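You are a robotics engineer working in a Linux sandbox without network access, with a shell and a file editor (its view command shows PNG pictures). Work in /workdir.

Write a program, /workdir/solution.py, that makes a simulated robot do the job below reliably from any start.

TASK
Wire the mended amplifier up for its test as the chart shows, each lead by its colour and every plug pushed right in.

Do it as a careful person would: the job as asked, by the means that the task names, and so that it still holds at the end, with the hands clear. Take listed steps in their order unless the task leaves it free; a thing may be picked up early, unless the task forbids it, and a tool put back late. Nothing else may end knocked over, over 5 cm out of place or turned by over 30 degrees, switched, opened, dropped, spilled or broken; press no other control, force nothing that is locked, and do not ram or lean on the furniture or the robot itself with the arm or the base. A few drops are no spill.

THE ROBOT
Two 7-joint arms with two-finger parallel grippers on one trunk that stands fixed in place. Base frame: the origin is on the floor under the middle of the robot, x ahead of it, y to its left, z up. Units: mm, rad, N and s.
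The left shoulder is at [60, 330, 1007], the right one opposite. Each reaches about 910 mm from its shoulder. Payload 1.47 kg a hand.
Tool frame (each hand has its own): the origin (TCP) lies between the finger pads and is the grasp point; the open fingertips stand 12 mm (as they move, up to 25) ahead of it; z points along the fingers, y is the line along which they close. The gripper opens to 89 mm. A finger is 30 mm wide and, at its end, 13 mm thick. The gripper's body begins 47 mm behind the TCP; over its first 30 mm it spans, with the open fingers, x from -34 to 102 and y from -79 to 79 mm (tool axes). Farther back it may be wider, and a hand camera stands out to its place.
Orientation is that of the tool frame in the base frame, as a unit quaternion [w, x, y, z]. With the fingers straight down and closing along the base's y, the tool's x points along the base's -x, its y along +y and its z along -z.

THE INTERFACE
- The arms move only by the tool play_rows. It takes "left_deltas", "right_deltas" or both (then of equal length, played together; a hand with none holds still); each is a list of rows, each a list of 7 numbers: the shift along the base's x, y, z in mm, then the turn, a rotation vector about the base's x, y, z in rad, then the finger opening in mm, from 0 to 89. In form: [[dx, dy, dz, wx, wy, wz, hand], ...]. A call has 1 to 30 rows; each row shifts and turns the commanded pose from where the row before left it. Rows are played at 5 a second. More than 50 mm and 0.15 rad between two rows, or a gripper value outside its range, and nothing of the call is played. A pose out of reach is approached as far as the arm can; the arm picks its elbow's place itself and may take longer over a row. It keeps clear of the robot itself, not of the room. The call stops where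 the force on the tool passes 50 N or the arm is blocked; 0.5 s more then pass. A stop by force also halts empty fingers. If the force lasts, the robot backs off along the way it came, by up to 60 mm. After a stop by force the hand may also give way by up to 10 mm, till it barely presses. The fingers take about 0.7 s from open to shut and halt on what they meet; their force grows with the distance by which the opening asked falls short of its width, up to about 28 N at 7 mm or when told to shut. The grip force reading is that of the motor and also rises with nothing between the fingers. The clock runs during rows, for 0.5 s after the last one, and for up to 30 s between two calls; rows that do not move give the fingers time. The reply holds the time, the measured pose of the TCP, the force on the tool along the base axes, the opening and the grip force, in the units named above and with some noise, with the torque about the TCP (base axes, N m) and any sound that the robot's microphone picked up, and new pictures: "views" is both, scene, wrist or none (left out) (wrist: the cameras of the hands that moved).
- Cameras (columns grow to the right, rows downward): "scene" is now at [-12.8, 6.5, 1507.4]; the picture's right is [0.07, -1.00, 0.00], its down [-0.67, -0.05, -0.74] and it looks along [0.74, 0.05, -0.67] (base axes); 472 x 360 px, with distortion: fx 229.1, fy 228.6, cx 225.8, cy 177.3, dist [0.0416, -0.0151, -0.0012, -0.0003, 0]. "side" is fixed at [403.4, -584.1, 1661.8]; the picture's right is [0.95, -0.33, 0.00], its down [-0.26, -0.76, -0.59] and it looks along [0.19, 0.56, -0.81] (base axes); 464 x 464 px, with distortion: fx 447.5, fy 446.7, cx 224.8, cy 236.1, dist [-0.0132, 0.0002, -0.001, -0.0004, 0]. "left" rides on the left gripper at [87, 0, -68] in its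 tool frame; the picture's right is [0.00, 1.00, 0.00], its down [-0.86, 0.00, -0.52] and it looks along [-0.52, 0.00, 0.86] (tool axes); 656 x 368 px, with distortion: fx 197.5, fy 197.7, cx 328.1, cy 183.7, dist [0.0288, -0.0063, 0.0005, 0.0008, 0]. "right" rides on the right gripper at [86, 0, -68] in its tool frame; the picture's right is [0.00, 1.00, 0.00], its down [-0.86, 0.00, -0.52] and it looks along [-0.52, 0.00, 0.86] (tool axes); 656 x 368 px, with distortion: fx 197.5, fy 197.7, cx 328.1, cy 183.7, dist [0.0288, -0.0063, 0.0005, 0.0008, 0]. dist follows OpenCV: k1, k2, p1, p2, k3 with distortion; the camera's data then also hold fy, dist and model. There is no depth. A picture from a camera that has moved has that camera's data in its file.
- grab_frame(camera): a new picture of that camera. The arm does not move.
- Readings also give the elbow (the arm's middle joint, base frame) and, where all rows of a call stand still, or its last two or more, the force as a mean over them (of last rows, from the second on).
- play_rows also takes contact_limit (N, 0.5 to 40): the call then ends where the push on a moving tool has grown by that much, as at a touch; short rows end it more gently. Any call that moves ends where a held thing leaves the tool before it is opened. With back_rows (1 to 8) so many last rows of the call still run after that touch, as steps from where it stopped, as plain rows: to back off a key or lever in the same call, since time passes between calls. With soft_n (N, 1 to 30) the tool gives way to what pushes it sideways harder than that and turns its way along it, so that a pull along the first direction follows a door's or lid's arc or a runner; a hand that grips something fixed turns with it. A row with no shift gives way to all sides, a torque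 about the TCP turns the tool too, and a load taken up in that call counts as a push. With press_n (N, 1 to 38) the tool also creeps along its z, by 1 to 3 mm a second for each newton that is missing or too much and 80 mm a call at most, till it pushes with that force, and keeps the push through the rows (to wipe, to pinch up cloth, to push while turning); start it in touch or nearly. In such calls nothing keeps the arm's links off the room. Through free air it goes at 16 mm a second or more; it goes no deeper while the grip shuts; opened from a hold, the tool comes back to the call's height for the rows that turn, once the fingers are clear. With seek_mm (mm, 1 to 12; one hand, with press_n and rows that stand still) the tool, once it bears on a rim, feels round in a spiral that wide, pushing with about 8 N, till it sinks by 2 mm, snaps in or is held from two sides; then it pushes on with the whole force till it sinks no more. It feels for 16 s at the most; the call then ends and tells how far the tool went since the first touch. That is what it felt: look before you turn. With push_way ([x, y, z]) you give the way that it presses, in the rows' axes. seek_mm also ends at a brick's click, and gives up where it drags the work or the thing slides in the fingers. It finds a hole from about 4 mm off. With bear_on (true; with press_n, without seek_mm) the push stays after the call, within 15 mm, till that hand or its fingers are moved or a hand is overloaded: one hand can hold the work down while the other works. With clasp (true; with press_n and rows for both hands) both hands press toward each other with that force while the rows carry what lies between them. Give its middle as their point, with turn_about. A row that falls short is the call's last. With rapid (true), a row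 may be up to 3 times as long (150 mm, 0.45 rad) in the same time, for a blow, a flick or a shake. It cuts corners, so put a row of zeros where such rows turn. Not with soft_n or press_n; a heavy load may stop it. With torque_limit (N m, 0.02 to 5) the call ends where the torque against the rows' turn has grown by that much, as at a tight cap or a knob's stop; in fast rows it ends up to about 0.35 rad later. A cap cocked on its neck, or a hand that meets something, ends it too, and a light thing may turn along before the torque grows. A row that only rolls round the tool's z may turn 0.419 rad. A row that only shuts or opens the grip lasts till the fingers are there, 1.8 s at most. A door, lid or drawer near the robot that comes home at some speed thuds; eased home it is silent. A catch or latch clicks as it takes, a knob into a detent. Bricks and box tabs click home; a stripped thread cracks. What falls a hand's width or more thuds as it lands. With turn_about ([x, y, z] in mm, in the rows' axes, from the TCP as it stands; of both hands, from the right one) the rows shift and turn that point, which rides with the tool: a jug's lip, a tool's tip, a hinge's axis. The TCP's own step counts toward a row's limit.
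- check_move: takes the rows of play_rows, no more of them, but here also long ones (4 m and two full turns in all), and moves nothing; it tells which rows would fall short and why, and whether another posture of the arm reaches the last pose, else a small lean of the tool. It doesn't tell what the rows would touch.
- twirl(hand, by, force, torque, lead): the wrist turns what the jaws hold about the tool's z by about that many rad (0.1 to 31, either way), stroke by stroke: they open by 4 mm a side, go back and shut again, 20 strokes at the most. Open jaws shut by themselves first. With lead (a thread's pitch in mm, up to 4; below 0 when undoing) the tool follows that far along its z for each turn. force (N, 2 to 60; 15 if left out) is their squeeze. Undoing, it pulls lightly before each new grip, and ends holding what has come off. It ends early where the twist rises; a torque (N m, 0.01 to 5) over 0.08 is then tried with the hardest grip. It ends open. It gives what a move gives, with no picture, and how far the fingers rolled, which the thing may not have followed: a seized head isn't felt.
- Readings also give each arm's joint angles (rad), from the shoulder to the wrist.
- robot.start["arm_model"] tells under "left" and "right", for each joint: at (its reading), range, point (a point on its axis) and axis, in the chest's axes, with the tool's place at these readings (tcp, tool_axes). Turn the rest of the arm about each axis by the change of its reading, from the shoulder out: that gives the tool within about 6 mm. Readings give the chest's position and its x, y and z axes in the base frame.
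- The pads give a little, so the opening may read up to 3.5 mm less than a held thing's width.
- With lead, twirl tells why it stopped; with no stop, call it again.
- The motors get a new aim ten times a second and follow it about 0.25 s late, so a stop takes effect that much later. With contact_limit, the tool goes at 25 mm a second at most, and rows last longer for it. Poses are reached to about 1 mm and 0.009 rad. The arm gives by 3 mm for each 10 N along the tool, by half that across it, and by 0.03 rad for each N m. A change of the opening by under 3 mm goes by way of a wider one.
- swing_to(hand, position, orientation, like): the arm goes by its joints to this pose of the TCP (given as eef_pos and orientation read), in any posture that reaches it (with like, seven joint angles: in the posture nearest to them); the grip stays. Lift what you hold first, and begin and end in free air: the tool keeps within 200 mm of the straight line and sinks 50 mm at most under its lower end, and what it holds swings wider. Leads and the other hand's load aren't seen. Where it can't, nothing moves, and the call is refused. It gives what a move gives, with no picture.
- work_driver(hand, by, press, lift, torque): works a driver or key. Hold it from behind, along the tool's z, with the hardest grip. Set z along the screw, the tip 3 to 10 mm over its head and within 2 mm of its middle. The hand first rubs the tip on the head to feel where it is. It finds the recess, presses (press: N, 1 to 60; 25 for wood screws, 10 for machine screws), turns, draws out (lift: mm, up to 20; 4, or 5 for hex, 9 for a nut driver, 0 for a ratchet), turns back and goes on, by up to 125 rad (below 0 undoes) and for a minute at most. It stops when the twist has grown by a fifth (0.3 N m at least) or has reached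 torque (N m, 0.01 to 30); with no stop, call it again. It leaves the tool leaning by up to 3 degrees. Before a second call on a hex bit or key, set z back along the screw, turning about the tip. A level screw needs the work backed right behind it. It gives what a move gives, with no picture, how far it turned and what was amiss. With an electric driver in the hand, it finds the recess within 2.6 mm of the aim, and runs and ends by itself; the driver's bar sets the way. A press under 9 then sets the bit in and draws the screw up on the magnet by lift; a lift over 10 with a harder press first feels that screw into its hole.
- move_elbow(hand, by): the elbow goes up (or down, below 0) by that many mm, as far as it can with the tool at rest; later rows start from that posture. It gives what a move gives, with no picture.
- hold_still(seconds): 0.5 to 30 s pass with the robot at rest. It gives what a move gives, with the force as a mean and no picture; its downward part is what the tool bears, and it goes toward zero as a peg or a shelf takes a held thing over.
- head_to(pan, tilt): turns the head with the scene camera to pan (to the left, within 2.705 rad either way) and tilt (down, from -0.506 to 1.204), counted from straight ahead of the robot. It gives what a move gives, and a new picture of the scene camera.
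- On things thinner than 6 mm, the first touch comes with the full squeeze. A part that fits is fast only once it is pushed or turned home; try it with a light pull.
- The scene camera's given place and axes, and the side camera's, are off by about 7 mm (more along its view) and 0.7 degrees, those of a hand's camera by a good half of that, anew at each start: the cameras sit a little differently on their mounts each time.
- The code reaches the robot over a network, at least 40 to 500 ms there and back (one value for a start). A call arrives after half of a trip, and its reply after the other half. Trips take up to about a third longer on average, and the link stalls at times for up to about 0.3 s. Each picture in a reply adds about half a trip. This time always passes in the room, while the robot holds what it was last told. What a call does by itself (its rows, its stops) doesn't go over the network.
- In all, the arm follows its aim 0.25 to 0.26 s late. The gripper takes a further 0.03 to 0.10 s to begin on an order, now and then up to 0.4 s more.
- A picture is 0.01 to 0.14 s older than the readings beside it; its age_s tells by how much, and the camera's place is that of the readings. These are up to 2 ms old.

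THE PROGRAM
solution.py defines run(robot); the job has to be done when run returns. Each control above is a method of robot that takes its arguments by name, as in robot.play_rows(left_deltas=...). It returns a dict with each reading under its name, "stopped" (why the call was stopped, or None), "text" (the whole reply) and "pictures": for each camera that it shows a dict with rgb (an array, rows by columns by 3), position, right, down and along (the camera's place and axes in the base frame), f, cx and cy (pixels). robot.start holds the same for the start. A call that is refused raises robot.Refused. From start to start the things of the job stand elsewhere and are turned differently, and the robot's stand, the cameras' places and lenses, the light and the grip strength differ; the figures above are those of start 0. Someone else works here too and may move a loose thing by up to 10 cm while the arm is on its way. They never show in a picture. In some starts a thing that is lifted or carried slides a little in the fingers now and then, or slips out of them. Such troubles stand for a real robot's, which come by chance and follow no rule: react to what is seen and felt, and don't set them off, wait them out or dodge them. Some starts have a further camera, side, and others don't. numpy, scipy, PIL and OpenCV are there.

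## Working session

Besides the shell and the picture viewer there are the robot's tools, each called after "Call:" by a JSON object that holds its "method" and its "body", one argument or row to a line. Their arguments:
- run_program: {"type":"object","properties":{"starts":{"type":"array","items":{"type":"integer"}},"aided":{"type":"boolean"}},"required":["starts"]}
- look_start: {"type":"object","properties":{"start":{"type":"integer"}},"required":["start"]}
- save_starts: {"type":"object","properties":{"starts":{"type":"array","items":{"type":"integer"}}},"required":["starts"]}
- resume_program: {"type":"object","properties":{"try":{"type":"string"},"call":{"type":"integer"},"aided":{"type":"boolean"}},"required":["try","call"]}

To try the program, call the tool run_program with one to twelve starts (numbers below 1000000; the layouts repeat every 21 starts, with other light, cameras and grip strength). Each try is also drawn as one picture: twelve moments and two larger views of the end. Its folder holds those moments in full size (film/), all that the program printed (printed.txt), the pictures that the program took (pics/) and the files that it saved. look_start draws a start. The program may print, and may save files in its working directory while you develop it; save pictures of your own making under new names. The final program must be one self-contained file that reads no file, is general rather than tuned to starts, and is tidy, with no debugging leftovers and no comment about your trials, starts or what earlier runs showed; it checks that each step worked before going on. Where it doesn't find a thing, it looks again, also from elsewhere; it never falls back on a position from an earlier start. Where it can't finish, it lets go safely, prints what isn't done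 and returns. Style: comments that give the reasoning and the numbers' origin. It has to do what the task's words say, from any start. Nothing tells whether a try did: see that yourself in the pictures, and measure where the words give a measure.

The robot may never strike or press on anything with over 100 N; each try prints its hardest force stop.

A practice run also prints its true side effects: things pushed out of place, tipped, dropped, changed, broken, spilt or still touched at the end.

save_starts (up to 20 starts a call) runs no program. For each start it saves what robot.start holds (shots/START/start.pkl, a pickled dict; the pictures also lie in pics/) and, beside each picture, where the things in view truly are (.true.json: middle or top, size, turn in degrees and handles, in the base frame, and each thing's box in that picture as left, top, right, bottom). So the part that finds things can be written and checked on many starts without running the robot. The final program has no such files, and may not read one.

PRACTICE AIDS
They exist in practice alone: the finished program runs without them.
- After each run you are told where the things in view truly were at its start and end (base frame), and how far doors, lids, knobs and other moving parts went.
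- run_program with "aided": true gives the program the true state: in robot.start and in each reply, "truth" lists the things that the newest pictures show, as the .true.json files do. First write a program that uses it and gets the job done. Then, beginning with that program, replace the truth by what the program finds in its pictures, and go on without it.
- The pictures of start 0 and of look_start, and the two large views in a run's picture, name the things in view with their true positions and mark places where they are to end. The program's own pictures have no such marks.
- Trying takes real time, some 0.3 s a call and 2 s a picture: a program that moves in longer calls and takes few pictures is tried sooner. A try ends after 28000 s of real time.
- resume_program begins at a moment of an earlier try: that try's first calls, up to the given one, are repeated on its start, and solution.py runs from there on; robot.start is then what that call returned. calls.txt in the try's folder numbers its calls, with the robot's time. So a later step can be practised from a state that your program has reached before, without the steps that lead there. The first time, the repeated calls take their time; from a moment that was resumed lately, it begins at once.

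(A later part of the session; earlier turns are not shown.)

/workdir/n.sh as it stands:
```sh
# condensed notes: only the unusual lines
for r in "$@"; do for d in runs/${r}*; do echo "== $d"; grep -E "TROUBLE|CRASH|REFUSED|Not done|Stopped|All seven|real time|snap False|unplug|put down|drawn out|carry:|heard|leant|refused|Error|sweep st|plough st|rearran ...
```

Call:
{"method": "run_program", "body": {
  "starts": [71,92,46,52,54,56,57,58,59,60,61,63]
}}

```text
start 71: the program ran to its end; ended at 1040 s after 474 calls; force stops 0; side effects: none; picture: runs/029_start71/film.png
truly, at the start (base frame, mm): red test lead middle [587.0, -76.0, 751.0]; red plug middle [617.0, -26.0, 748.0], turned 176.0 degrees; red plug middle [565.0, -23.0, 748.0], turned 176.0 degrees; black test lead middle [714.0, -439.0, 745.0]; black plug middle [609.0, -403.0, 748.0], turned -96.0 degrees; black plug middle [604.0, -454.0, 748.0], turned -96.0 degrees; yellow test lead middle [577.0, -209.0, 745.0]; yellow plug middle [610.0, -104.0, 748.0], turned 176.0 degrees; yellow plug middle [558.0, -100.0, 748.0], turned 176.0 degrees; green test lead middle [819.0, 404.0, 745.0]; green plug middle [712.0, 375.0, 748.0], turned -61.0 degrees; green plug middle [737.0, 329.0, 748.0], turned -61.0 degrees; blue test lead middle [588.0, 330.0, 745.0]; blue plug middle [542.0, 229.0, 748.0], turned -11.0 degrees; blue plug middle [593.0, 220.0, 748.0], turned -11.0 degrees; white test lead middle [753.0, 534.0, 745.0]
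truly, at the end (base frame, mm): red test lead middle [705.0, 132.0, 825.0]; red plug middle [670.0, 145.0, 804.0], turned -70.0 degrees; red plug middle [715.0, 55.0, 790.0], turned -89.0 degrees; black test lead middle [703.0, 73.0, 805.0]; black plug middle [670.0, 115.0, 804.0], turned 89.0 degrees; black plug middle [715.0, 25.0, 790.0], turned -90.0 degrees; yellow test lead middle [704.0, 138.0, 827.0]; yellow plug middle [670.0, 245.0, 796.0], turned 110.0 degrees; yellow plug middle [670.0, 55.0, 790.0], turned -89.0 degrees; green test lead middle [713.0, 122.0, 829.0]; green plug middle [670.0, 25.0, 790.0], turned -89.0 degrees; green plug middle [670.0, 215.0, 796.0], turned 89.0 degrees; blue test lead middle [718.0, -28.0, 812.0]; blue plug middle [715.0, -35.0, 790.0], turned -90.0 degrees; blue plug middle [670.0, -85.0, 786.0], turned 4.0 degrees; white test lead middle [711.0, -141.0, 847.0]

start 92: the program ran to its end; ended at 1264 s after 572 calls; force stops 0; side effects: none; picture: runs/029_start92/film.png
truly, at the start (base frame, mm): red test lead middle [587.0, -76.0, 751.0]; red plug middle [617.0, -26.0, 748.0], turned 176.0 degrees; red plug middle [565.0, -23.0, 748.0], turned 176.0 degrees; black test lead middle [714.0, -439.0, 745.0]; black plug middle [609.0, -403.0, 748.0], turned -96.0 degrees; black plug middle [604.0, -454.0, 748.0], turned -96.0 degrees; yellow test lead middle [577.0, -209.0, 745.0]; yellow plug middle [610.0, -104.0, 748.0], turned 176.0 degrees; yellow plug middle [558.0, -100.0, 748.0], turned 176.0 degrees; green test lead middle [819.0, 404.0, 745.0]; green plug middle [712.0, 375.0, 748.0], turned -61.0 degrees; green plug middle [737.0, 329.0, 748.0], turned -61.0 degrees; blue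 test lead middle [588.0, 330.0, 745.0]; blue plug middle [542.0, 229.0, 748.0], turned -11.0 degrees; blue plug middle [593.0, 220.0, 748.0], turned -11.0 degrees; white test lead middle [753.0, 534.0, 745.0]
truly, at the end (base frame, mm): red test lead middle [698.0, 118.0, 827.0]; red plug middle [670.0, 145.0, 804.0], turned -45.0 degrees; red plug middle [715.0, 55.0, 790.0], turned -85.0 degrees; black test lead middle [703.0, 73.0, 805.0]; black plug middle [670.0, 115.0, 804.0], turned 87.0 degrees; black plug middle [715.0, 25.0, 790.0], turned -89.0 degrees; yellow test lead middle [712.0, 142.0, 823.0]; yellow plug middle [670.0, 245.0, 796.0], turned 134.0 degrees; yellow plug middle [670.0, 55.0, 790.0], turned -89.0 degrees; green test lead middle [713.0, 122.0, 826.0]; green plug middle [670.0, 25.0, 790.0], turned -89.0 degrees; green plug middle [670.0, 215.0, 796.0], turned 90.0 degrees; blue test lead middle [722.0, -45.0, 815.0]; blue plug middle [715.0, -35.0, 790.0], turned -90.0 degrees; blue plug middle [670.0, -85.0, 786.0], turned -44.0 degrees; white test lead middle [694.0, -175.0, 823.0]

start 46: the program ran to its end; ended at 2882 s after 1253 calls; force stops 0; side effects: none; picture: runs/029_start46/film.png
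truly, at the start (base frame, mm): red test lead middle [530.0, 76.0, 745.0]; red plug middle [583.0, 173.0, 748.0], turned 165.0 degrees; red plug middle [533.0, 187.0, 748.0], turned 165.0 degrees; black test lead middle [747.0, -345.0, 745.0]; black plug middle [658.0, -280.0, 748.0], turned -113.0 degrees; black plug middle [638.0, -328.0, 748.0], turned -113.0 degrees; yellow test lead middle [550.0, 3.0, 745.0]; yellow plug middle [581.0, 109.0, 748.0], turned 177.0 degrees; yellow plug middle [529.0, 112.0, 748.0], turned 177.0 degrees; green test lead middle [805.0, 443.0, 745.0]; green plug middle [695.0, 456.0, 748.0], turned -83.0 degrees; green plug middle [701.0, 405.0, 748.0], turned -83.0 degrees; blue test lead middle [559.0, 396.0, 745.0]; blue plug middle [529.0, 290.0, 748.0], turned -3.0 degrees; blue plug middle [581.0, 288.0, 748.0], turned -3.0 degrees; white test lead middle [777.0, 640.0, 745.0]
truly, at the end (base frame, mm): red test lead middle [688.0, 163.0, 819.0]; red plug middle [715.0, 155.0, 790.0], turned -90.0 degrees; red plug middle [670.0, 245.0, 804.0], turned -93.0 degrees; black test lead middle [682.0, 133.0, 820.0]; black plug middle [715.0, 125.0, 790.0], turned -89.0 degrees; black plug middle [670.0, 215.0, 804.0], turned -91.0 degrees; yellow test lead middle [684.0, 270.0, 822.0]; yellow plug middle [670.0, 155.0, 790.0], turned 97.0 degrees; yellow plug middle [670.0, 345.0, 796.0], turned 92.0 degrees; green test lead middle [704.0, 231.0, 836.0]; green plug middle [670.0, 125.0, 790.0], turned -86.0 degrees; green plug middle [670.0, 315.0, 796.0], turned 179.0 degrees; blue test lead middle [704.0, 64.0, 811.0]; blue plug middle [670.0, 15.0, 786.0], turned 81.0 degrees; blue plug middle [715.0, 65.0, 790.0], turned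 -90.0 degrees; white test lead middle [722.0, -52.0, 821.0]

start 52: the program ran to its end; ended at 1011 s after 462 calls; force stops 0; side effects: none; picture: runs/029_start52/film.png
truly, at the start (base frame, mm): red test lead middle [572.0, -76.0, 745.0]; red plug middle [598.0, 28.0, 748.0], turned 176.0 degrees; red plug middle [546.0, 32.0, 748.0], turned 176.0 degrees; black test lead middle [725.0, -365.0, 745.0]; black plug middle [616.0, -381.0, 748.0], turned -68.0 degrees; black plug middle [636.0, -429.0, 748.0], turned -68.0 degrees; yellow test lead middle [542.0, -246.0, 745.0]; yellow plug middle [589.0, -146.0, 748.0], turned 168.0 degrees; yellow plug middle [538.0, -136.0, 748.0], turned 168.0 degrees; green test lead middle [773.0, 340.0, 746.0]; green plug middle [669.0, 375.0, 748.0], turned -95.0 degrees; green plug middle [663.0, 323.0, 748.0], turned -95.0 degrees; blue test lead middle [532.0, 325.0, 745.0]; blue plug middle [547.0, 216.0, 748.0], turned 22.0 degrees; blue plug middle [595.0, 235.0, 748.0], turned 22.0 degrees; white test lead middle [752.0, 397.0, 745.0]
truly, at the end (base frame, mm): red test lead middle [726.0, 107.0, 816.0]; red plug middle [670.0, 145.0, 804.0], turned 89.0 degrees; red plug middle [715.0, 55.0, 790.0], turned -89.0 degrees; black test lead middle [698.0, 68.0, 824.0]; black plug middle [670.0, 115.0, 804.0], turned 90.0 degrees; black plug middle [715.0, 25.0, 790.0], turned -90.0 degrees; yellow test lead middle [710.0, 137.0, 825.0]; yellow plug middle [670.0, 245.0, 796.0], turned 135.0 degrees; yellow plug middle [670.0, 55.0, 790.0], turned -89.0 degrees; green test lead middle [685.0, 122.0, 823.0]; green plug middle [670.0, 25.0, 790.0], turned -89.0 degrees; green plug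 middle [670.0, 215.0, 796.0], turned -47.0 degrees; blue test lead middle [730.0, -89.0, 828.0]; blue plug middle [715.0, -35.0, 790.0], turned -90.0 degrees; blue plug middle [670.0, -85.0, 786.0], turned -10.0 degrees; white test lead middle [716.0, -167.0, 828.0]

start 54: the program ran to its end; ended at 1253 s after 501 calls; force stops 0; side effects: none; picture: runs/029_start54/film.png
truly, at the start (base frame, mm): red test lead middle [599.0, -52.0, 745.0]; red plug middle [609.0, 58.0, 748.0], turned -172.0 degrees; red plug middle [558.0, 51.0, 748.0], turned -172.0 degrees; black test lead middle [667.0, -273.0, 745.0]; black plug middle [559.0, -297.0, 748.0], turned -65.0 degrees; black plug middle [581.0, -344.0, 748.0], turned -65.0 degrees; yellow test lead middle [556.0, -209.0, 745.0]; yellow plug middle [573.0, -101.0, 748.0], turned -174.0 degrees; yellow plug middle [523.0, -104.0, 748.0], turned -176.0 degrees; green test lead middle [793.0, 385.0, 745.0]; green plug middle [686.0, 412.0, 748.0], turned -91.0 degrees; green plug middle [685.0, 360.0, 748.0], turned -91.0 degrees; blue test lead middle [553.0, 331.0, 745.0]; blue plug middle [564.0, 222.0, 748.0], turned 20.0 degrees; blue plug middle [613.0, 239.0, 748.0], turned 20.0 degrees; white test lead middle [707.0, 596.0, 745.0]
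truly, at the end (base frame, mm): red test lead middle [715.0, 128.0, 822.0]; red plug middle [670.0, 195.0, 804.0], turned -102.0 degrees; red plug middle [715.0, 105.0, 790.0], turned -90.0 degrees; black test lead middle [670.0, 96.0, 806.0]; black plug middle [670.0, 165.0, 804.0], turned 106.0 degrees; black plug middle [715.0, 75.0, 790.0], turned -91.0 degrees; yellow test lead middle [708.0, 186.0, 828.0]; yellow plug middle [670.0, 105.0, 790.0], turned -89.0 degrees; yellow plug middle [670.0, 295.0, 796.0], turned -70.0 degrees; green test lead middle [700.0, 159.0, 831.0]; green plug middle [670.0, 75.0, 790.0], turned -89.0 degrees; green plug middle [670.0, 265.0, 796.0], turned -73.0 degrees; blue test lead middle [725.0, 23.0, 828.0]; blue plug middle [715.0, 15.0, 790.0], turned -89.0 degrees; blue plug middle [670.0, -35.0, 786.0], turned 46.0 degrees; white test lead middle [710.0, -85.0, 824.0]

start 56: the program ran to its end; ended at 1206 s after 487 calls; force stops 0; side effects: none; picture: runs/029_start56/film.png
truly, at the start (base frame, mm): red test lead middle [606.0, -38.0, 745.0]; red plug middle [585.0, 73.0, 748.0], turned -150.0 degrees; red plug middle [540.0, 47.0, 748.0], turned -150.0 degrees; black test lead middle [676.0, -364.0, 745.0]; black plug middle [565.0, -337.0, 748.0], turned -74.0 degrees; black plug middle [580.0, -387.0, 748.0], turned -74.0 degrees; yellow test lead middle [542.0, -258.0, 745.0]; yellow plug middle [593.0, -161.0, 748.0], turned 166.0 degrees; yellow plug middle [543.0, -148.0, 748.0], turned 166.0 degrees; green test lead middle [803.0, 367.0, 745.0]; green plug middle [693.0, 382.0, 748.0], turned -84.0 degrees; green plug middle [698.0, 331.0, 748.0], turned -84.0 degrees;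 blue test lead middle [546.0, 290.0, 745.0]; blue plug middle [550.0, 179.0, 748.0], turned 16.0 degrees; blue plug middle [600.0, 193.0, 748.0], turned 16.0 degrees; white test lead middle [734.0, 488.0, 745.0]
truly, at the end (base frame, mm): red test lead middle [722.0, 64.0, 825.0]; red plug middle [670.0, 145.0, 804.0], turned -136.0 degrees; red plug middle [715.0, 55.0, 790.0], turned -90.0 degrees; black test lead middle [723.0, 43.0, 825.0]; black plug middle [670.0, 115.0, 804.0], turned -133.0 degrees; black plug middle [715.0, 25.0, 790.0], turned -92.0 degrees; yellow test lead middle [707.0, 136.0, 825.0]; yellow plug middle [670.0, 245.0, 796.0], turned 111.0 degrees; yellow plug middle [670.0, 55.0, 790.0], turned -89.0 degrees; green test lead middle [699.0, 105.0, 829.0]; green plug middle [670.0, 25.0, 790.0], turned -89.0 degrees; green plug middle [670.0, 215.0, 796.0], turned -93.0 degrees; blue test lead middle [728.0, -31.0, 824.0]; blue plug middle [715.0, -35.0, 790.0], turned -90.0 degrees; blue plug middle [670.0, -86.0, 786.0], turned -2.0 degrees; white test lead middle [701.0, -168.0, 826.0]

start 57: the program ran to its end; ended at 1602 s after 686 calls; force stops 0; side effects: none; picture: runs/029_start57/film.png
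truly, at the start (base frame, mm): red test lead middle [536.0, 32.0, 745.0]; red plug middle [592.0, 127.0, 748.0], turned 163.0 degrees; red plug middle [542.0, 142.0, 748.0], turned 163.0 degrees; black test lead middle [669.0, -385.0, 745.0]; black plug middle [564.0, -352.0, 748.0], turned -94.0 degrees; black plug middle [560.0, -404.0, 748.0], turned -94.0 degrees; yellow test lead middle [606.0, -204.0, 745.0]; yellow plug middle [606.0, -94.0, 748.0], turned -166.0 degrees; yellow plug middle [556.0, -106.0, 748.0], turned -166.0 degrees; green test lead middle [768.0, 379.0, 745.0]; green plug middle [666.0, 423.0, 748.0], turned -99.0 degrees; green plug middle [657.0, 372.0, 748.0], turned -100.0 degrees; blue test lead middle [567.0, 336.0, 745.0]; blue plug middle [530.0, 230.0, 748.0], turned 1.0 degrees; blue plug middle [582.0, 231.0, 748.0], turned 1.0 degrees; white test lead middle [661.0, 409.0, 745.0]
truly, at the end (base frame, mm): red test lead middle [707.0, 126.0, 813.0]; red plug middle [670.0, 195.0, 804.0], turned -126.0 degrees; red plug middle [715.0, 105.0, 790.0], turned -91.0 degrees; black test lead middle [661.0, 98.0, 808.0]; black plug middle [715.0, 75.0, 790.0], turned -93.0 degrees; black plug middle [670.0, 165.0, 804.0], turned 179.0 degrees; yellow test lead middle [708.0, 190.0, 826.0]; yellow plug middle [670.0, 295.0, 796.0], turned 92.0 degrees; yellow plug middle [670.0, 105.0, 790.0], turned -89.0 degrees; green test lead middle [711.0, 154.0, 824.0]; green plug middle [670.0, 75.0, 790.0], turned -89.0 degrees; green plug middle [670.0, 265.0, 796.0], turned -39.0 degrees; blue test lead middle [700.0, 2.0, 814.0]; blue plug middle [670.0, -35.0, 786.0], turned 113.0 degrees; blue plug middle [715.0, 14.0, 790.0],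 turned -90.0 degrees; white test lead middle [713.0, -121.0, 821.0]

start 58: the program ran to its end; ended at 980 s after 452 calls; force stops 0; side effects: none; picture: runs/029_start58/film.png
truly, at the start (base frame, mm): red test lead middle [577.0, -25.0, 745.0]; red plug middle [603.0, 82.0, 748.0], turned 180.0 degrees; red plug middle [551.0, 82.0, 748.0], turned 180.0 degrees; black test lead middle [693.0, -357.0, 745.0]; black plug middle [581.0, -350.0, 748.0], turned -58.0 degrees; black plug middle [608.0, -394.0, 748.0], turned -58.0 degrees; yellow test lead middle [600.0, -235.0, 745.0]; yellow plug middle [606.0, -125.0, 748.0], turned -169.0 degrees; yellow plug middle [554.0, -134.0, 748.0], turned -169.0 degrees; green test lead middle [818.0, 350.0, 745.0]; green plug middle [712.0, 383.0, 748.0], turned -94.0 degrees; green plug middle [709.0, 331.0, 748.0], turned -94.0 degrees; blue test lead middle [537.0, 325.0, 745.0]; blue plug middle [561.0, 217.0, 748.0], turned 26.0 degrees; blue plug middle [608.0, 240.0, 748.0], turned 26.0 degrees; white test lead middle [677.0, 476.0, 745.0]
truly, at the end (base frame, mm): red test lead middle [722.0, 84.0, 828.0]; red plug middle [670.0, 145.0, 804.0], turned 89.0 degrees; red plug middle [715.0, 55.0, 790.0], turned -91.0 degrees; black test lead middle [703.0, 70.0, 823.0]; black plug middle [670.0, 115.0, 804.0], turned 91.0 degrees; black plug middle [715.0, 25.0, 790.0], turned -90.0 degrees; yellow test lead middle [710.0, 139.0, 823.0]; yellow plug middle [670.0, 245.0, 796.0], turned 136.0 degrees; yellow plug middle [670.0, 55.0, 790.0], turned -89.0 degrees; green test lead middle [711.0, 104.0, 820.0]; green plug middle [670.0, 25.0, 790.0], turned -89.0 degrees;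 green plug middle [670.0, 215.0, 796.0], turned 113.0 degrees; blue test lead middle [718.0, -20.0, 838.0]; blue plug middle [715.0, -35.0, 790.0], turned -89.0 degrees; blue plug middle [670.0, -85.0, 786.0], turned 136.0 degrees; white test lead middle [651.0, -159.0, 800.0]

start 59: the program ran to its end; ended at 1273 s after 529 calls; force stops 0; side effects: none; picture: runs/029_start59/film.png
truly, at the start (base frame, mm): red test lead middle [575.0, -118.0, 745.0]; red plug middle [593.0, -20.0, 748.0], turned -178.0 degrees; red plug middle [541.0, -22.0, 748.0], turned -178.0 degrees; black test lead middle [707.0, -446.0, 745.0]; black plug middle [609.0, -394.0, 748.0], turned -105.0 degrees; black plug middle [596.0, -444.0, 748.0], turned -105.0 degrees; yellow test lead middle [509.0, -258.0, 743.0]; yellow plug middle [585.0, -178.0, 748.0], turned 150.0 degrees; yellow plug middle [539.0, -152.0, 748.0], turned 151.0 degrees; green test lead middle [768.0, 334.0, 745.0]; green plug middle [661.0, 359.0, 748.0], turned -90.0 degrees; green plug middle [661.0, 307.0, 748.0], turned -90.0 degrees; blue test lead middle [612.0, 245.0, 745.0]; blue plug middle [567.0, 145.0, 748.0], turned -13.0 degrees; blue plug middle [618.0, 133.0, 748.0], turned -13.0 degrees; white test lead middle [790.0, 507.0, 745.0]
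truly, at the end (base frame, mm): red test lead middle [725.0, 105.0, 824.0]; red plug middle [670.0, 145.0, 804.0], turned -110.0 degrees; red plug middle [715.0, 55.0, 790.0], turned -89.0 degrees; black test lead middle [703.0, 60.0, 831.0]; black plug middle [715.0, 25.0, 790.0], turned -90.0 degrees; black plug middle [670.0, 115.0, 804.0], turned -86.0 degrees; yellow test lead middle [704.0, 143.0, 825.0]; yellow plug middle [670.0, 245.0, 796.0], turned 136.0 degrees; yellow plug middle [670.0, 55.0, 790.0], turned -86.0 degrees; green test lead middle [674.0, 101.0, 818.0]; green plug middle [670.0, 25.0, 790.0], turned -90.0 degrees; green plug middle [670.0, 215.0, 796.0], turned -86.0 degrees; blue test lead middle [719.0, -47.0, 814.0]; blue plug middle [715.0, -35.0, 790.0], turned -89.0 degrees; blue plug middle [670.0, -85.0, 786.0], turned -40.0 degrees; white test lead middle [716.0, -157.0, 835.0]

start 60: the program ran to its end; ended at 1918 s after 850 calls; force stops 0; side effects: none; picture: runs/029_start60/film.png
truly, at the start (base frame, mm): red test lead middle [546.0, -47.0, 745.0]; red plug middle [594.0, 52.0, 748.0], turned 167.0 degrees; red plug middle [544.0, 63.0, 748.0], turned 167.0 degrees; black test lead middle [652.0, -355.0, 745.0]; black plug middle [544.0, -319.0, 748.0], turned -81.0 degrees; black plug middle [552.0, -370.0, 748.0], turned -81.0 degrees; yellow test lead middle [556.0, -299.0, 745.0]; yellow plug middle [611.0, -203.0, 748.0], turned 164.0 degrees; yellow plug middle [561.0, -188.0, 748.0], turned 164.0 degrees; green test lead middle [774.0, 375.0, 745.0]; green plug middle [664.0, 375.0, 748.0], turned -77.0 degrees; green plug middle [676.0, 324.0, 748.0], turned -77.0 degrees;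 blue test lead middle [623.0, 286.0, 745.0]; blue plug middle [565.0, 193.0, 748.0], turned -20.0 degrees; blue plug middle [614.0, 175.0, 748.0], turned -20.0 degrees; white test lead middle [702.0, 483.0, 745.0]
truly, at the end (base frame, mm): red test lead middle [706.0, 68.0, 827.0]; red plug middle [670.0, 145.0, 804.0], turned 131.0 degrees; red plug middle [715.0, 55.0, 790.0], turned -90.0 degrees; black test lead middle [674.0, 33.0, 819.0]; black plug middle [670.0, 115.0, 804.0], turned 115.0 degrees; black plug middle [715.0, 25.0, 791.0], turned -72.0 degrees; yellow test lead middle [710.0, 141.0, 821.0]; yellow plug middle [670.0, 245.0, 796.0], turned 135.0 degrees; yellow plug middle [670.0, 55.0, 790.0], turned -91.0 degrees; green test lead middle [680.0, 100.0, 832.0]; green plug middle [670.0, 25.0, 790.0], turned -90.0 degrees; green plug middle [670.0, 215.0, 796.0], turned -134.0 degrees; blue test lead middle [721.0, -20.0, 833.0]; blue plug middle [715.0, -35.0, 790.0], turned -91.0 degrees; blue plug middle [670.0, -85.0, 786.0], turned 3.0 degrees; white test lead middle [710.0, -146.0, 826.0]

start 61: the program ran to its end; ended at 1280 s after 535 calls; force stops 0; side effects: none; picture: runs/029_start61/film.png
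truly, at the start (base frame, mm): red test lead middle [578.0, -57.0, 745.0]; red plug middle [593.0, 46.0, 748.0], turned -147.0 degrees; red plug middle [550.0, 18.0, 748.0], turned -147.0 degrees; black test lead middle [720.0, -520.0, 745.0]; black plug middle [649.0, -435.0, 748.0], turned -126.0 degrees; black plug middle [618.0, -477.0, 748.0], turned -126.0 degrees; yellow test lead middle [561.0, -220.0, 745.0]; yellow plug middle [599.0, -116.0, 748.0], turned 174.0 degrees; yellow plug middle [547.0, -111.0, 748.0], turned 174.0 degrees; green test lead middle [857.0, 369.0, 745.0]; green plug middle [746.0, 374.0, 748.0], turned -79.0 degrees; green plug middle [756.0, 323.0, 748.0], turned -79.0 degrees; blue test lead middle [584.0, 323.0, 745.0]; blue plug middle [534.0, 225.0, 748.0], turned -13.0 degrees; blue plug middle [584.0, 213.0, 748.0], turned -13.0 degrees; white test lead middle [675.0, 466.0, 745.0]
truly, at the end (base frame, mm): red test lead middle [707.0, 112.0, 839.0]; red plug middle [670.0, 145.0, 805.0], turned 178.0 degrees; red plug middle [715.0, 55.0, 790.0], turned -91.0 degrees; black test lead middle [721.0, 55.0, 821.0]; black plug middle [715.0, 25.0, 790.0], turned -90.0 degrees; black plug middle [670.0, 115.0, 804.0], turned -21.0 degrees; yellow test lead middle [708.0, 148.0, 827.0]; yellow plug middle [670.0, 245.0, 796.0], turned 136.0 degrees; yellow plug middle [670.0, 55.0, 790.0], turned -89.0 degrees; green test lead middle [686.0, 126.0, 829.0]; green plug middle [670.0, 25.0, 790.0], turned -89.0 degrees; green plug middle [670.0, 215.0, 796.0], turned -53.0 degrees; blue test lead middle [720.0, -26.0, 814.0]; blue plug middle [715.0, -35.0, 790.0], turned -91.0 degrees; blue plug middle [670.0, -85.0, 786.0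], turned 115.0 degrees; white test lead middle [720.0, -159.0, 823.0]

start 63: the program ran to its end; ended at 1245 s after 548 calls; force stops 0; side effects: none; picture: runs/029_start63/film.png
truly, at the start (base frame, mm): red test lead middle [598.0, -33.0, 745.0]; red plug middle [608.0, 77.0, 748.0], turned -172.0 degrees; red plug middle [557.0, 70.0, 748.0], turned -172.0 degrees; black test lead middle [790.0, -398.0, 745.0]; black plug middle [681.0, -382.0, 748.0], turned -85.0 degrees; black plug middle [685.0, -434.0, 748.0], turned -85.0 degrees; yellow test lead middle [552.0, -221.0, 745.0]; yellow plug middle [599.0, -121.0, 748.0], turned 168.0 degrees; yellow plug middle [548.0, -110.0, 748.0], turned 168.0 degrees; green test lead middle [759.0, 319.0, 745.0]; green plug middle [659.0, 366.0, 748.0], turned -102.0 degrees; green plug middle [648.0, 315.0, 748.0], turned -102.0 degrees; blue test lead middle [602.0, 289.0, 745.0]; blue plug middle [539.0, 201.0, 748.0], turned -26.0 degrees; blue plug middle [586.0, 178.0, 748.0], turned -26.0 degrees; white test lead middle [646.0, 458.0, 745.0]
truly, at the end (base frame, mm): red test lead middle [683.0, 91.0, 812.0]; red plug middle [670.0, 145.0, 805.0], turned -143.0 degrees; red plug middle [715.0, 55.0, 790.0], turned -90.0 degrees; black test lead middle [706.0, 81.0, 824.0]; black plug middle [715.0, 25.0, 790.0], turned -88.0 degrees; black plug middle [670.0, 115.0, 804.0], turned -20.0 degrees; yellow test lead middle [712.0, 140.0, 822.0]; yellow plug middle [670.0, 245.0, 796.0], turned 138.0 degrees; yellow plug middle [670.0, 55.0, 790.0], turned -90.0 degrees; green test lead middle [688.0, 121.0, 824.0]; green plug middle [670.0, 25.0, 790.0], turned -89.0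 degrees; green plug middle [670.0, 215.0, 796.0], turned -47.0 degrees; blue test lead middle [745.0, -60.0, 816.0]; blue plug middle [715.0, -35.0, 790.0], turned -89.0 degrees; blue plug middle [670.0, -85.0, 786.0], turned -42.0 degrees; white test lead middle [653.0, -161.0, 799.0]
```

```bash
cd /workdir; N=11 W=125 bash n.sh 029_start{71,92,52,54,56,58,59,61,63}; grep -h "far share" runs/029*/notes.txt | awk '{print $NF}' | sort -n | head -8 | xargs; for s in 61 63; do grep -B1 "DONE supply +12" runs/029_start$s/notes.txt | sed 's/ \+/ /g' | cut -c1-170; done
```

```text
== runs/029_start71
#37 straighten from -20 [(579,109,747.2 y-67 d0 s0.85)] [555.5 239.6 786.7]
#44 taut [ 554.1 -128.1 795.6] [1.3, 3.4, -0.8] stopped in row 30 (right hand): the force on the tool changed by as much as w
#282 now cost 420 style (-12, 20) yaw -154
#286 put down 22 [ 10.5 -389.5 90. ] -134
#474 All seven leads are plugged in as the chart shows.
#474 real time 1424
== runs/029_start92
#37 straighten from -20 [(580,109,747.5 y-66 d0 s0.85)] [555.7 239.9 787. ]
#44 taut [ 557.4 -126.4 795.1] [1.0, 3.1, -0.7] stopped in row 30 (right hand): the force on the tool changed by as much as w
#96 push: snap False proud 5.6 F 2.7 w 11.6 [-10. 3.4 17.6] 5.9 [-7.2 2.7 19. ] 5.6
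#299 now cost 422 style (-12, 10) yaw -154
#303 put down 21 [ 2.6 -397.4 90. ] -135
#479 push: snap False proud 2.9 F 1.1 w 11.5 [-6.9 -0.1 14.2] 3.5 [-5.7 -1.3 19.3] 3.0
#494 push: snap False proud 3.2 F -3.1 w 11.5 [-5.9 0.9 9. ] 4.5 [-8.9 -1.8 16.7] 2.8 [-7.9 -0.2 19.5] 2.6
#508 push: snap False proud 2.0 F 6.4 w 11.8 [-7. -2.1 23.1] 2.1
#522 push: snap False proud 4.3 F 3.2 w 11.8 [-8.8 -2.3 18.3] 4.3
#527 TROUBLE white lead: the plug did not go in
#528 put down 31 [-124.2 -263.5 130. ] -132
== runs/029_start52
#52 swing refused
#193 push: snap False proud 2.9 F -2.3 w 11.7 [-4. 2. 10.1] 5.5 [-6.2 2.3 18.1] 2.8
#461 All seven leads are plugged in as the chart shows.
#461 real time 1409
== runs/029_start54
#135 push: snap True proud 1.4 F 1.4 w 11.3 [-2.6 -2.2 12.5] 1.4* [-5.7 -4. 19.8] 1.4*
#139 ['heard: pop']
#142 sweep stopped [-17.9 27.2 0.8] [0.8, -1.3, -1.2]
#211 push: snap False proud 3.2 F 1.8 w 12.6 [-4. 0.8 15. ] 3.6 [-3.6 0.4 17.6] 3.2
#225 push: snap False proud 2.2 F 4.0 w 12.2 [-2.7 0.2 14.1] 2.7 [-2.9 0.6 18.7] 2.1
#447 push: snap False proud 2.5 F 2.1 w 11.3 [-5.7 3.6 12.9] 3.0 [-5.7 4.2 17.9] 2.5
#501 All seven leads are plugged in as the chart shows.
#501 real time 1678
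== runs/029_start56
#192 push: snap False proud 5.1 F 2.1 w 11.7 [-8.1 1.8 18.1] 5.1
#240 push: snap False proud 3.8 F 2.4 w 11.4 [-8.7 2. 16.5] 4.8 [-9.4 2.4 19.4] 4.0 [-4.1 0.1 18. ] 3.9
#351 now cost 422 style (0, 20) yaw -165
#355 put down 23 [ -34.1 -359.7 90. ] -177
#487 All seven leads are plugged in as the chart shows.
#487 real time 1583
== runs/029_start58
#222 push: snap False proud 6.1 F 2.5 w 11.9 [-5.7 -2.1 12.3] 7.4 [-7.4 -4.2 18.5] 6.1
#452 All seven leads are plugged in as the chart shows.
#452 real time 1355
== runs/029_start59
#48 push: snap False proud 1.8 F 2.7 w 11.7 [-6.8 3.3 13.2] 2.4 [-6.7 2.9 17.3] 1.7 [-4.1 1.2 17.8] 1.8
#64 push: snap False proud 2.2 F -0.4 w 11.8 [-8.7 3.3 14.7] 2.6 [-8.6 3.1 18.2] 2.3 [-5.1 2.8 17.9] 2.0
#79 push: snap False proud 2.2 F -0.1 w 11.4 [-6.7 2.8 12.5] 2.3 [-8.5 5. 20.2] 1.8
#95 push: snap False proud 2.2 F -0.7 w 11.6 [-6.9 3.4 14. ] 2.1 [-8.7 3.6 17.7] 2.0 [-6.1 3.5 18.2] 1.9
#100 TROUBLE red lead: the plug did not go in
#101 put down 30 [-71.3 31.2 130. ] -172
#529 All seven leads are plugged in as the chart shows.
#529 real time 1685
== runs/029_start61
#73 push: snap False proud 4.5 F -2.2 w 11.5 [-5.5 2.3 12.1] 5.8 [-4.2 1.4 18.3] 4.7
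#119 push: snap False proud 4.9 F 0.8 w 11.6 [-6. 1. 13.2] 5.9 [-4.7 1.8 18.3] 4.8
#193 push: snap True proud 0.9 F 1.4 w 11.3 [-5.8 -6.3 13.5] 1.0* [-7.4 -6.7 17.8] 0.8* [-2.9 -2.8 18.1] 0.8*
#197 ['heard: pop']
#208 push: snap False proud 2.3 F -0.1 w 11.6 [-5.4 -4.8 13. ] 2.8 [-5.9 -3.4 17.3] 2.2 [-5.7 -3.2 18.4] 1.8
#228 swing refused
#323 now cost 411 style (0, 20) yaw -165
#327 put down 22 [ 12.4 -415.5 90. ] -117
#397 now cost 416 style (-12, 20) yaw -169
#401 put down 26 [-38.8 360. 90. ] -179
#534 All seven leads are plugged in as the chart shows.
== runs/029_start63
#46 push: snap False proud 5.2 F 2.6 w 11.5 [-3.8 3.7 10.8] 7.3 [-6.8 3.9 19. ] 5.2
#60 push: snap False proud 2.3 F -0.2 w 11.8 [-5.8 2.5 12.7] 2.3 [-4.9 1.6 18.9] 2.0
#86 now cost 448 style (-32, 14) yaw -114
#90 put down 8 [-120.1 -34.9 130. ] -154
#91 drawn out [-215.9 -81.3 130. ] [0.0, 0.8, 0.1]
#123 push: snap False proud 5.0 F 2.8 w 11.6 [-5.1 1. 16.4] 5.2 [-4.6 0.7 19.7] 5.1
#248 TROUBLE black lead: the pin did not meet the case
#249 put down 22 [-102.5 114.9 130. ] 146
#251 drawn out [-195. 177.6 130. ] [0.6, -1.0, -0.7]
#282 push: snap True proud 1.0 F 0.5 w 12.4 [-0.1 0.3 10. ] 4.5 [-0.7 1.5 15.8] 1.4 [-0.7 1.2 17.1] 0.8* [-1.2 1.7 20.8] 0.6*
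#286 ['heard: pop']
0.0 0.0 0.0 0.0 0.0 0.12 0.15 0.15
#88 push: snap True proud 0.0 F -5.5 w 11.3 [-7. 1.8 8. ] 4.9 [-3.3 0.5 10.4] 0.1* [-4.1 1.4 14.8] 0.1*
#91 DONE supply +12 V
#137 push: snap True proud 0.0 F 2.6 w 11.6 [ 1.3 0.9 11.5] 0.0* [-2.7 3.8 16.2] 0.1*
#140 DONE supply +12 V
```

```bash
cd /workdir && for s in 46 57 60; do echo == $s;  sed 's/ \+/ /g' runs/029_start$s/notes.txt | grep -E "TROUBLE|DONE|rearr|unplug|straight|put down|snap False|snap True proud (0\.[7-9]|[1-9])|check|heard: [^p]|All seven|Not done" | sed 's/ F .*//' | cut -c1-90 | paste -sd'|' | fold -w 4000; done
```

```text
== 46
#50 DONE amplifier V+|#77 DONE supply +12 V|#107 DONE amplifier SPK+|#134 DONE meter A|#164 DONE amplifier GND|#191 DONE supply 0 V|#218 push: snap False proud 2.3|#232 push: snap False proud 2.7|#245 push: snap False proud 5.3|#259 push: snap False proud 5.9|#264 TROUBLE yellow lead: the plug did not go in|#265 put down 24 [-101.4 58.7 130. ] 171|#297 push: snap False proud 2.4|#312 push: snap False proud 5.0|#327 push: snap False proud 5.0|#341 push: snap False proud 5.0|#346 TROUBLE yellow lead: the plug did not go in|#347 put down 24 [-101.4 58.7 130. ] 171|#366 put down 19 [-110.1 -148. 90. ] 93|#400 push: snap False proud 2.3|#414 push: snap False proud 2.2|#429 push: snap False proud 5.2|#444 push: snap False proud 2.5|#449 TROUBLE yellow lead: the plug did not go in|#450 put down 24 [-101.4 58.7 130. ] 171|#482 push: snap False proud 2.3|#497 push: snap False proud 2.6|#511 push: snap False proud 2.2|#526 push: snap False proud 2.3|#531 TROUBLE yellow lead: the plug did not go in|#532 put down 24 [-101.4 58.7 130. ] 171|#564 push: snap False proud 2.2|#579 push: snap False proud 2.1|#593 push: snap False proud 2.2|#608 push: snap False proud 2.5|#613 TROUBLE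 yellow lead: the plug did not go in|#614 put down 27 [-121.3 31.1 130. ] -173|#646 push: snap False proud 2.5|#660 push: snap False proud 2.0|#675 push: snap False proud 2.4|#690 push: snap False proud 2.1|#695 TROUBLE yellow lead: the plug did not go in|#696 put down 28 [-103.1 -24.7 130. ] -143|#733 push: snap False proud 3.6|#748 push: snap False proud 2.4|#764 push: snap False proud 1.8|#779 push: snap False proud 2.3|#784 TROUBLE yellow lead: the plug did not go in|#785 put down 36 [-104.9 -82.9 130. ] -126|#808 put down 27 [-110. 29.5 90. ] 87|#825 TROUBLE yellow lead: the plug was not carried to its place|#826 put down 53 [-111. 111.9 252.8] 83|#850 TROUBLE yellow lead: the plug was not carried to its place|#851 put down 62 [-110.5 202.4 298.3] 86|#876 straighten from -220 [(544,-130,747.3 y-44 d0 s0.96), (552,149,747.3 y25 d0 s0.82)] [|#907 push: snap True proud 1.6|#925 DONE amplifier IN|#952 DONE generator OUT|#982 DONE amplifier COM|#1006 push: snap False proud 2.9|#1021 push: snap False proud 2.4|#1035 push: snap False proud 2.3|#1049 push: snap False proud 1.9|#1054 TROUBLE green lead: the plug did not go in|#1055 put down 28 [-124.6 173.1 130. ] 128|#1091 DONE generator COM|#1103 put down 21 [ -40. -360. 90.] 179|#1138 DONE amplifier SPK-|#1166 DONE speaker -|#1178 put down 24 [-40. 390. 90.] -112|#1215 DONE meter COM|#1243 DONE speaker +|#1251 check: bare [] popped False|#1253 All seven leads are plugged in as the chart shows.
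== 57
#50 DONE amplifier V+|#79 DONE supply +12 V|#109 DONE amplifier SPK+|#139 DONE meter A|#167 push: snap False proud 6.1|#184 DONE amplifier GND|#196 put down 10 [-118.7 125.9 130. ] 146|#227 push: snap False proud 2.4|#242 push: snap False proud 2.8|#256 push: snap False proud 2.3|#271 push: snap False proud 2.5|#276 TROUBLE black lead: the plug did not go in|#277 put down 26 [-102.1 86.2 130. ] 154|#309 push: snap False proud 1.9|#324 push: snap False proud 1.9|#338 push: snap False proud 2.5|#353 push: snap False proud 2.5|#358 TROUBLE black lead: the plug did not go in|#359 put down 30 [-101.3 29.2 130. ] 174|#391 push: snap False proud 4.5|#405 push: snap False proud 2.1|#420 push: snap False proud 2.3|#439 DONE supply 0 V|#471 DONE amplifier IN|#500 DONE generator OUT|#530 DONE amplifier COM|#558 DONE generator COM|#589 DONE amplifier SPK-|#616 DONE speaker -|#648 DONE meter COM|#676 DONE speaker +|#684 check: bare [] popped False|#686 All seven leads are plugged in as the chart shows.
== 60
#49 DONE amplifier V+|#75 push: snap False proud 4.4|#93 DONE supply +12 V|#124 DONE amplifier SPK+|#153 DONE meter A|#165 TROUBLE black lead: the fingers did not close on one plug|#202 DONE amplifier GND|#229 DONE supply 0 V|#260 DONE amplifier IN|#287 DONE generator OUT|#318 DONE amplifier SPK-|#342 push: snap False proud 4.1|#361 DONE speaker -|#392 DONE amplifier COM|#420 DONE generator COM|#450 push: snap True proud 2.0|#466 push: snap False proud 2.2|#482 push: snap False proud 2.4|#499 push: snap False proud 3.3|#504 TROUBLE white lead: the plug did not go in|#505 put down 32 [-123.2 -35.5 130. ] 141|#539 push: snap True proud 3.7|#554 push: snap False proud 4.7|#570 push: snap False proud 2.1|#586 push: snap True proud 2.4|#591 TROUBLE white lead: the plug did not go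 in|#592 put down 33 [-122.1 -176.3 130. ] -155|#609 TROUBLE white lead: the fingers did not close on one plug|#613 rearrange 784.0 tug 701.0 anew inf|#618 put down 8 [-117.4 -155.3 90. ] 264|#635 TROUBLE white lead: the fingers did not close on one plug|#663 push: snap False proud 3.0|#678 push: snap True proud 3.4|#694 push: snap True proud 3.2|#708 push: snap True proud 2.2|#713 TROUBLE white lead: the plug did not go in|#714 put down 32 [-103.4 -204.3 130. ] -139|#731 put down 19 [ -80.3 -299.5 90. ] -62|#764 push: snap False proud 2.1|#779 push: snap False proud 2.1|#794 push: snap False proud 2.4|#812 DONE meter COM|#840 DONE speaker +|#848 check: bare [] popped False|#850 All seven leads are plugged in as the chart shows.
```

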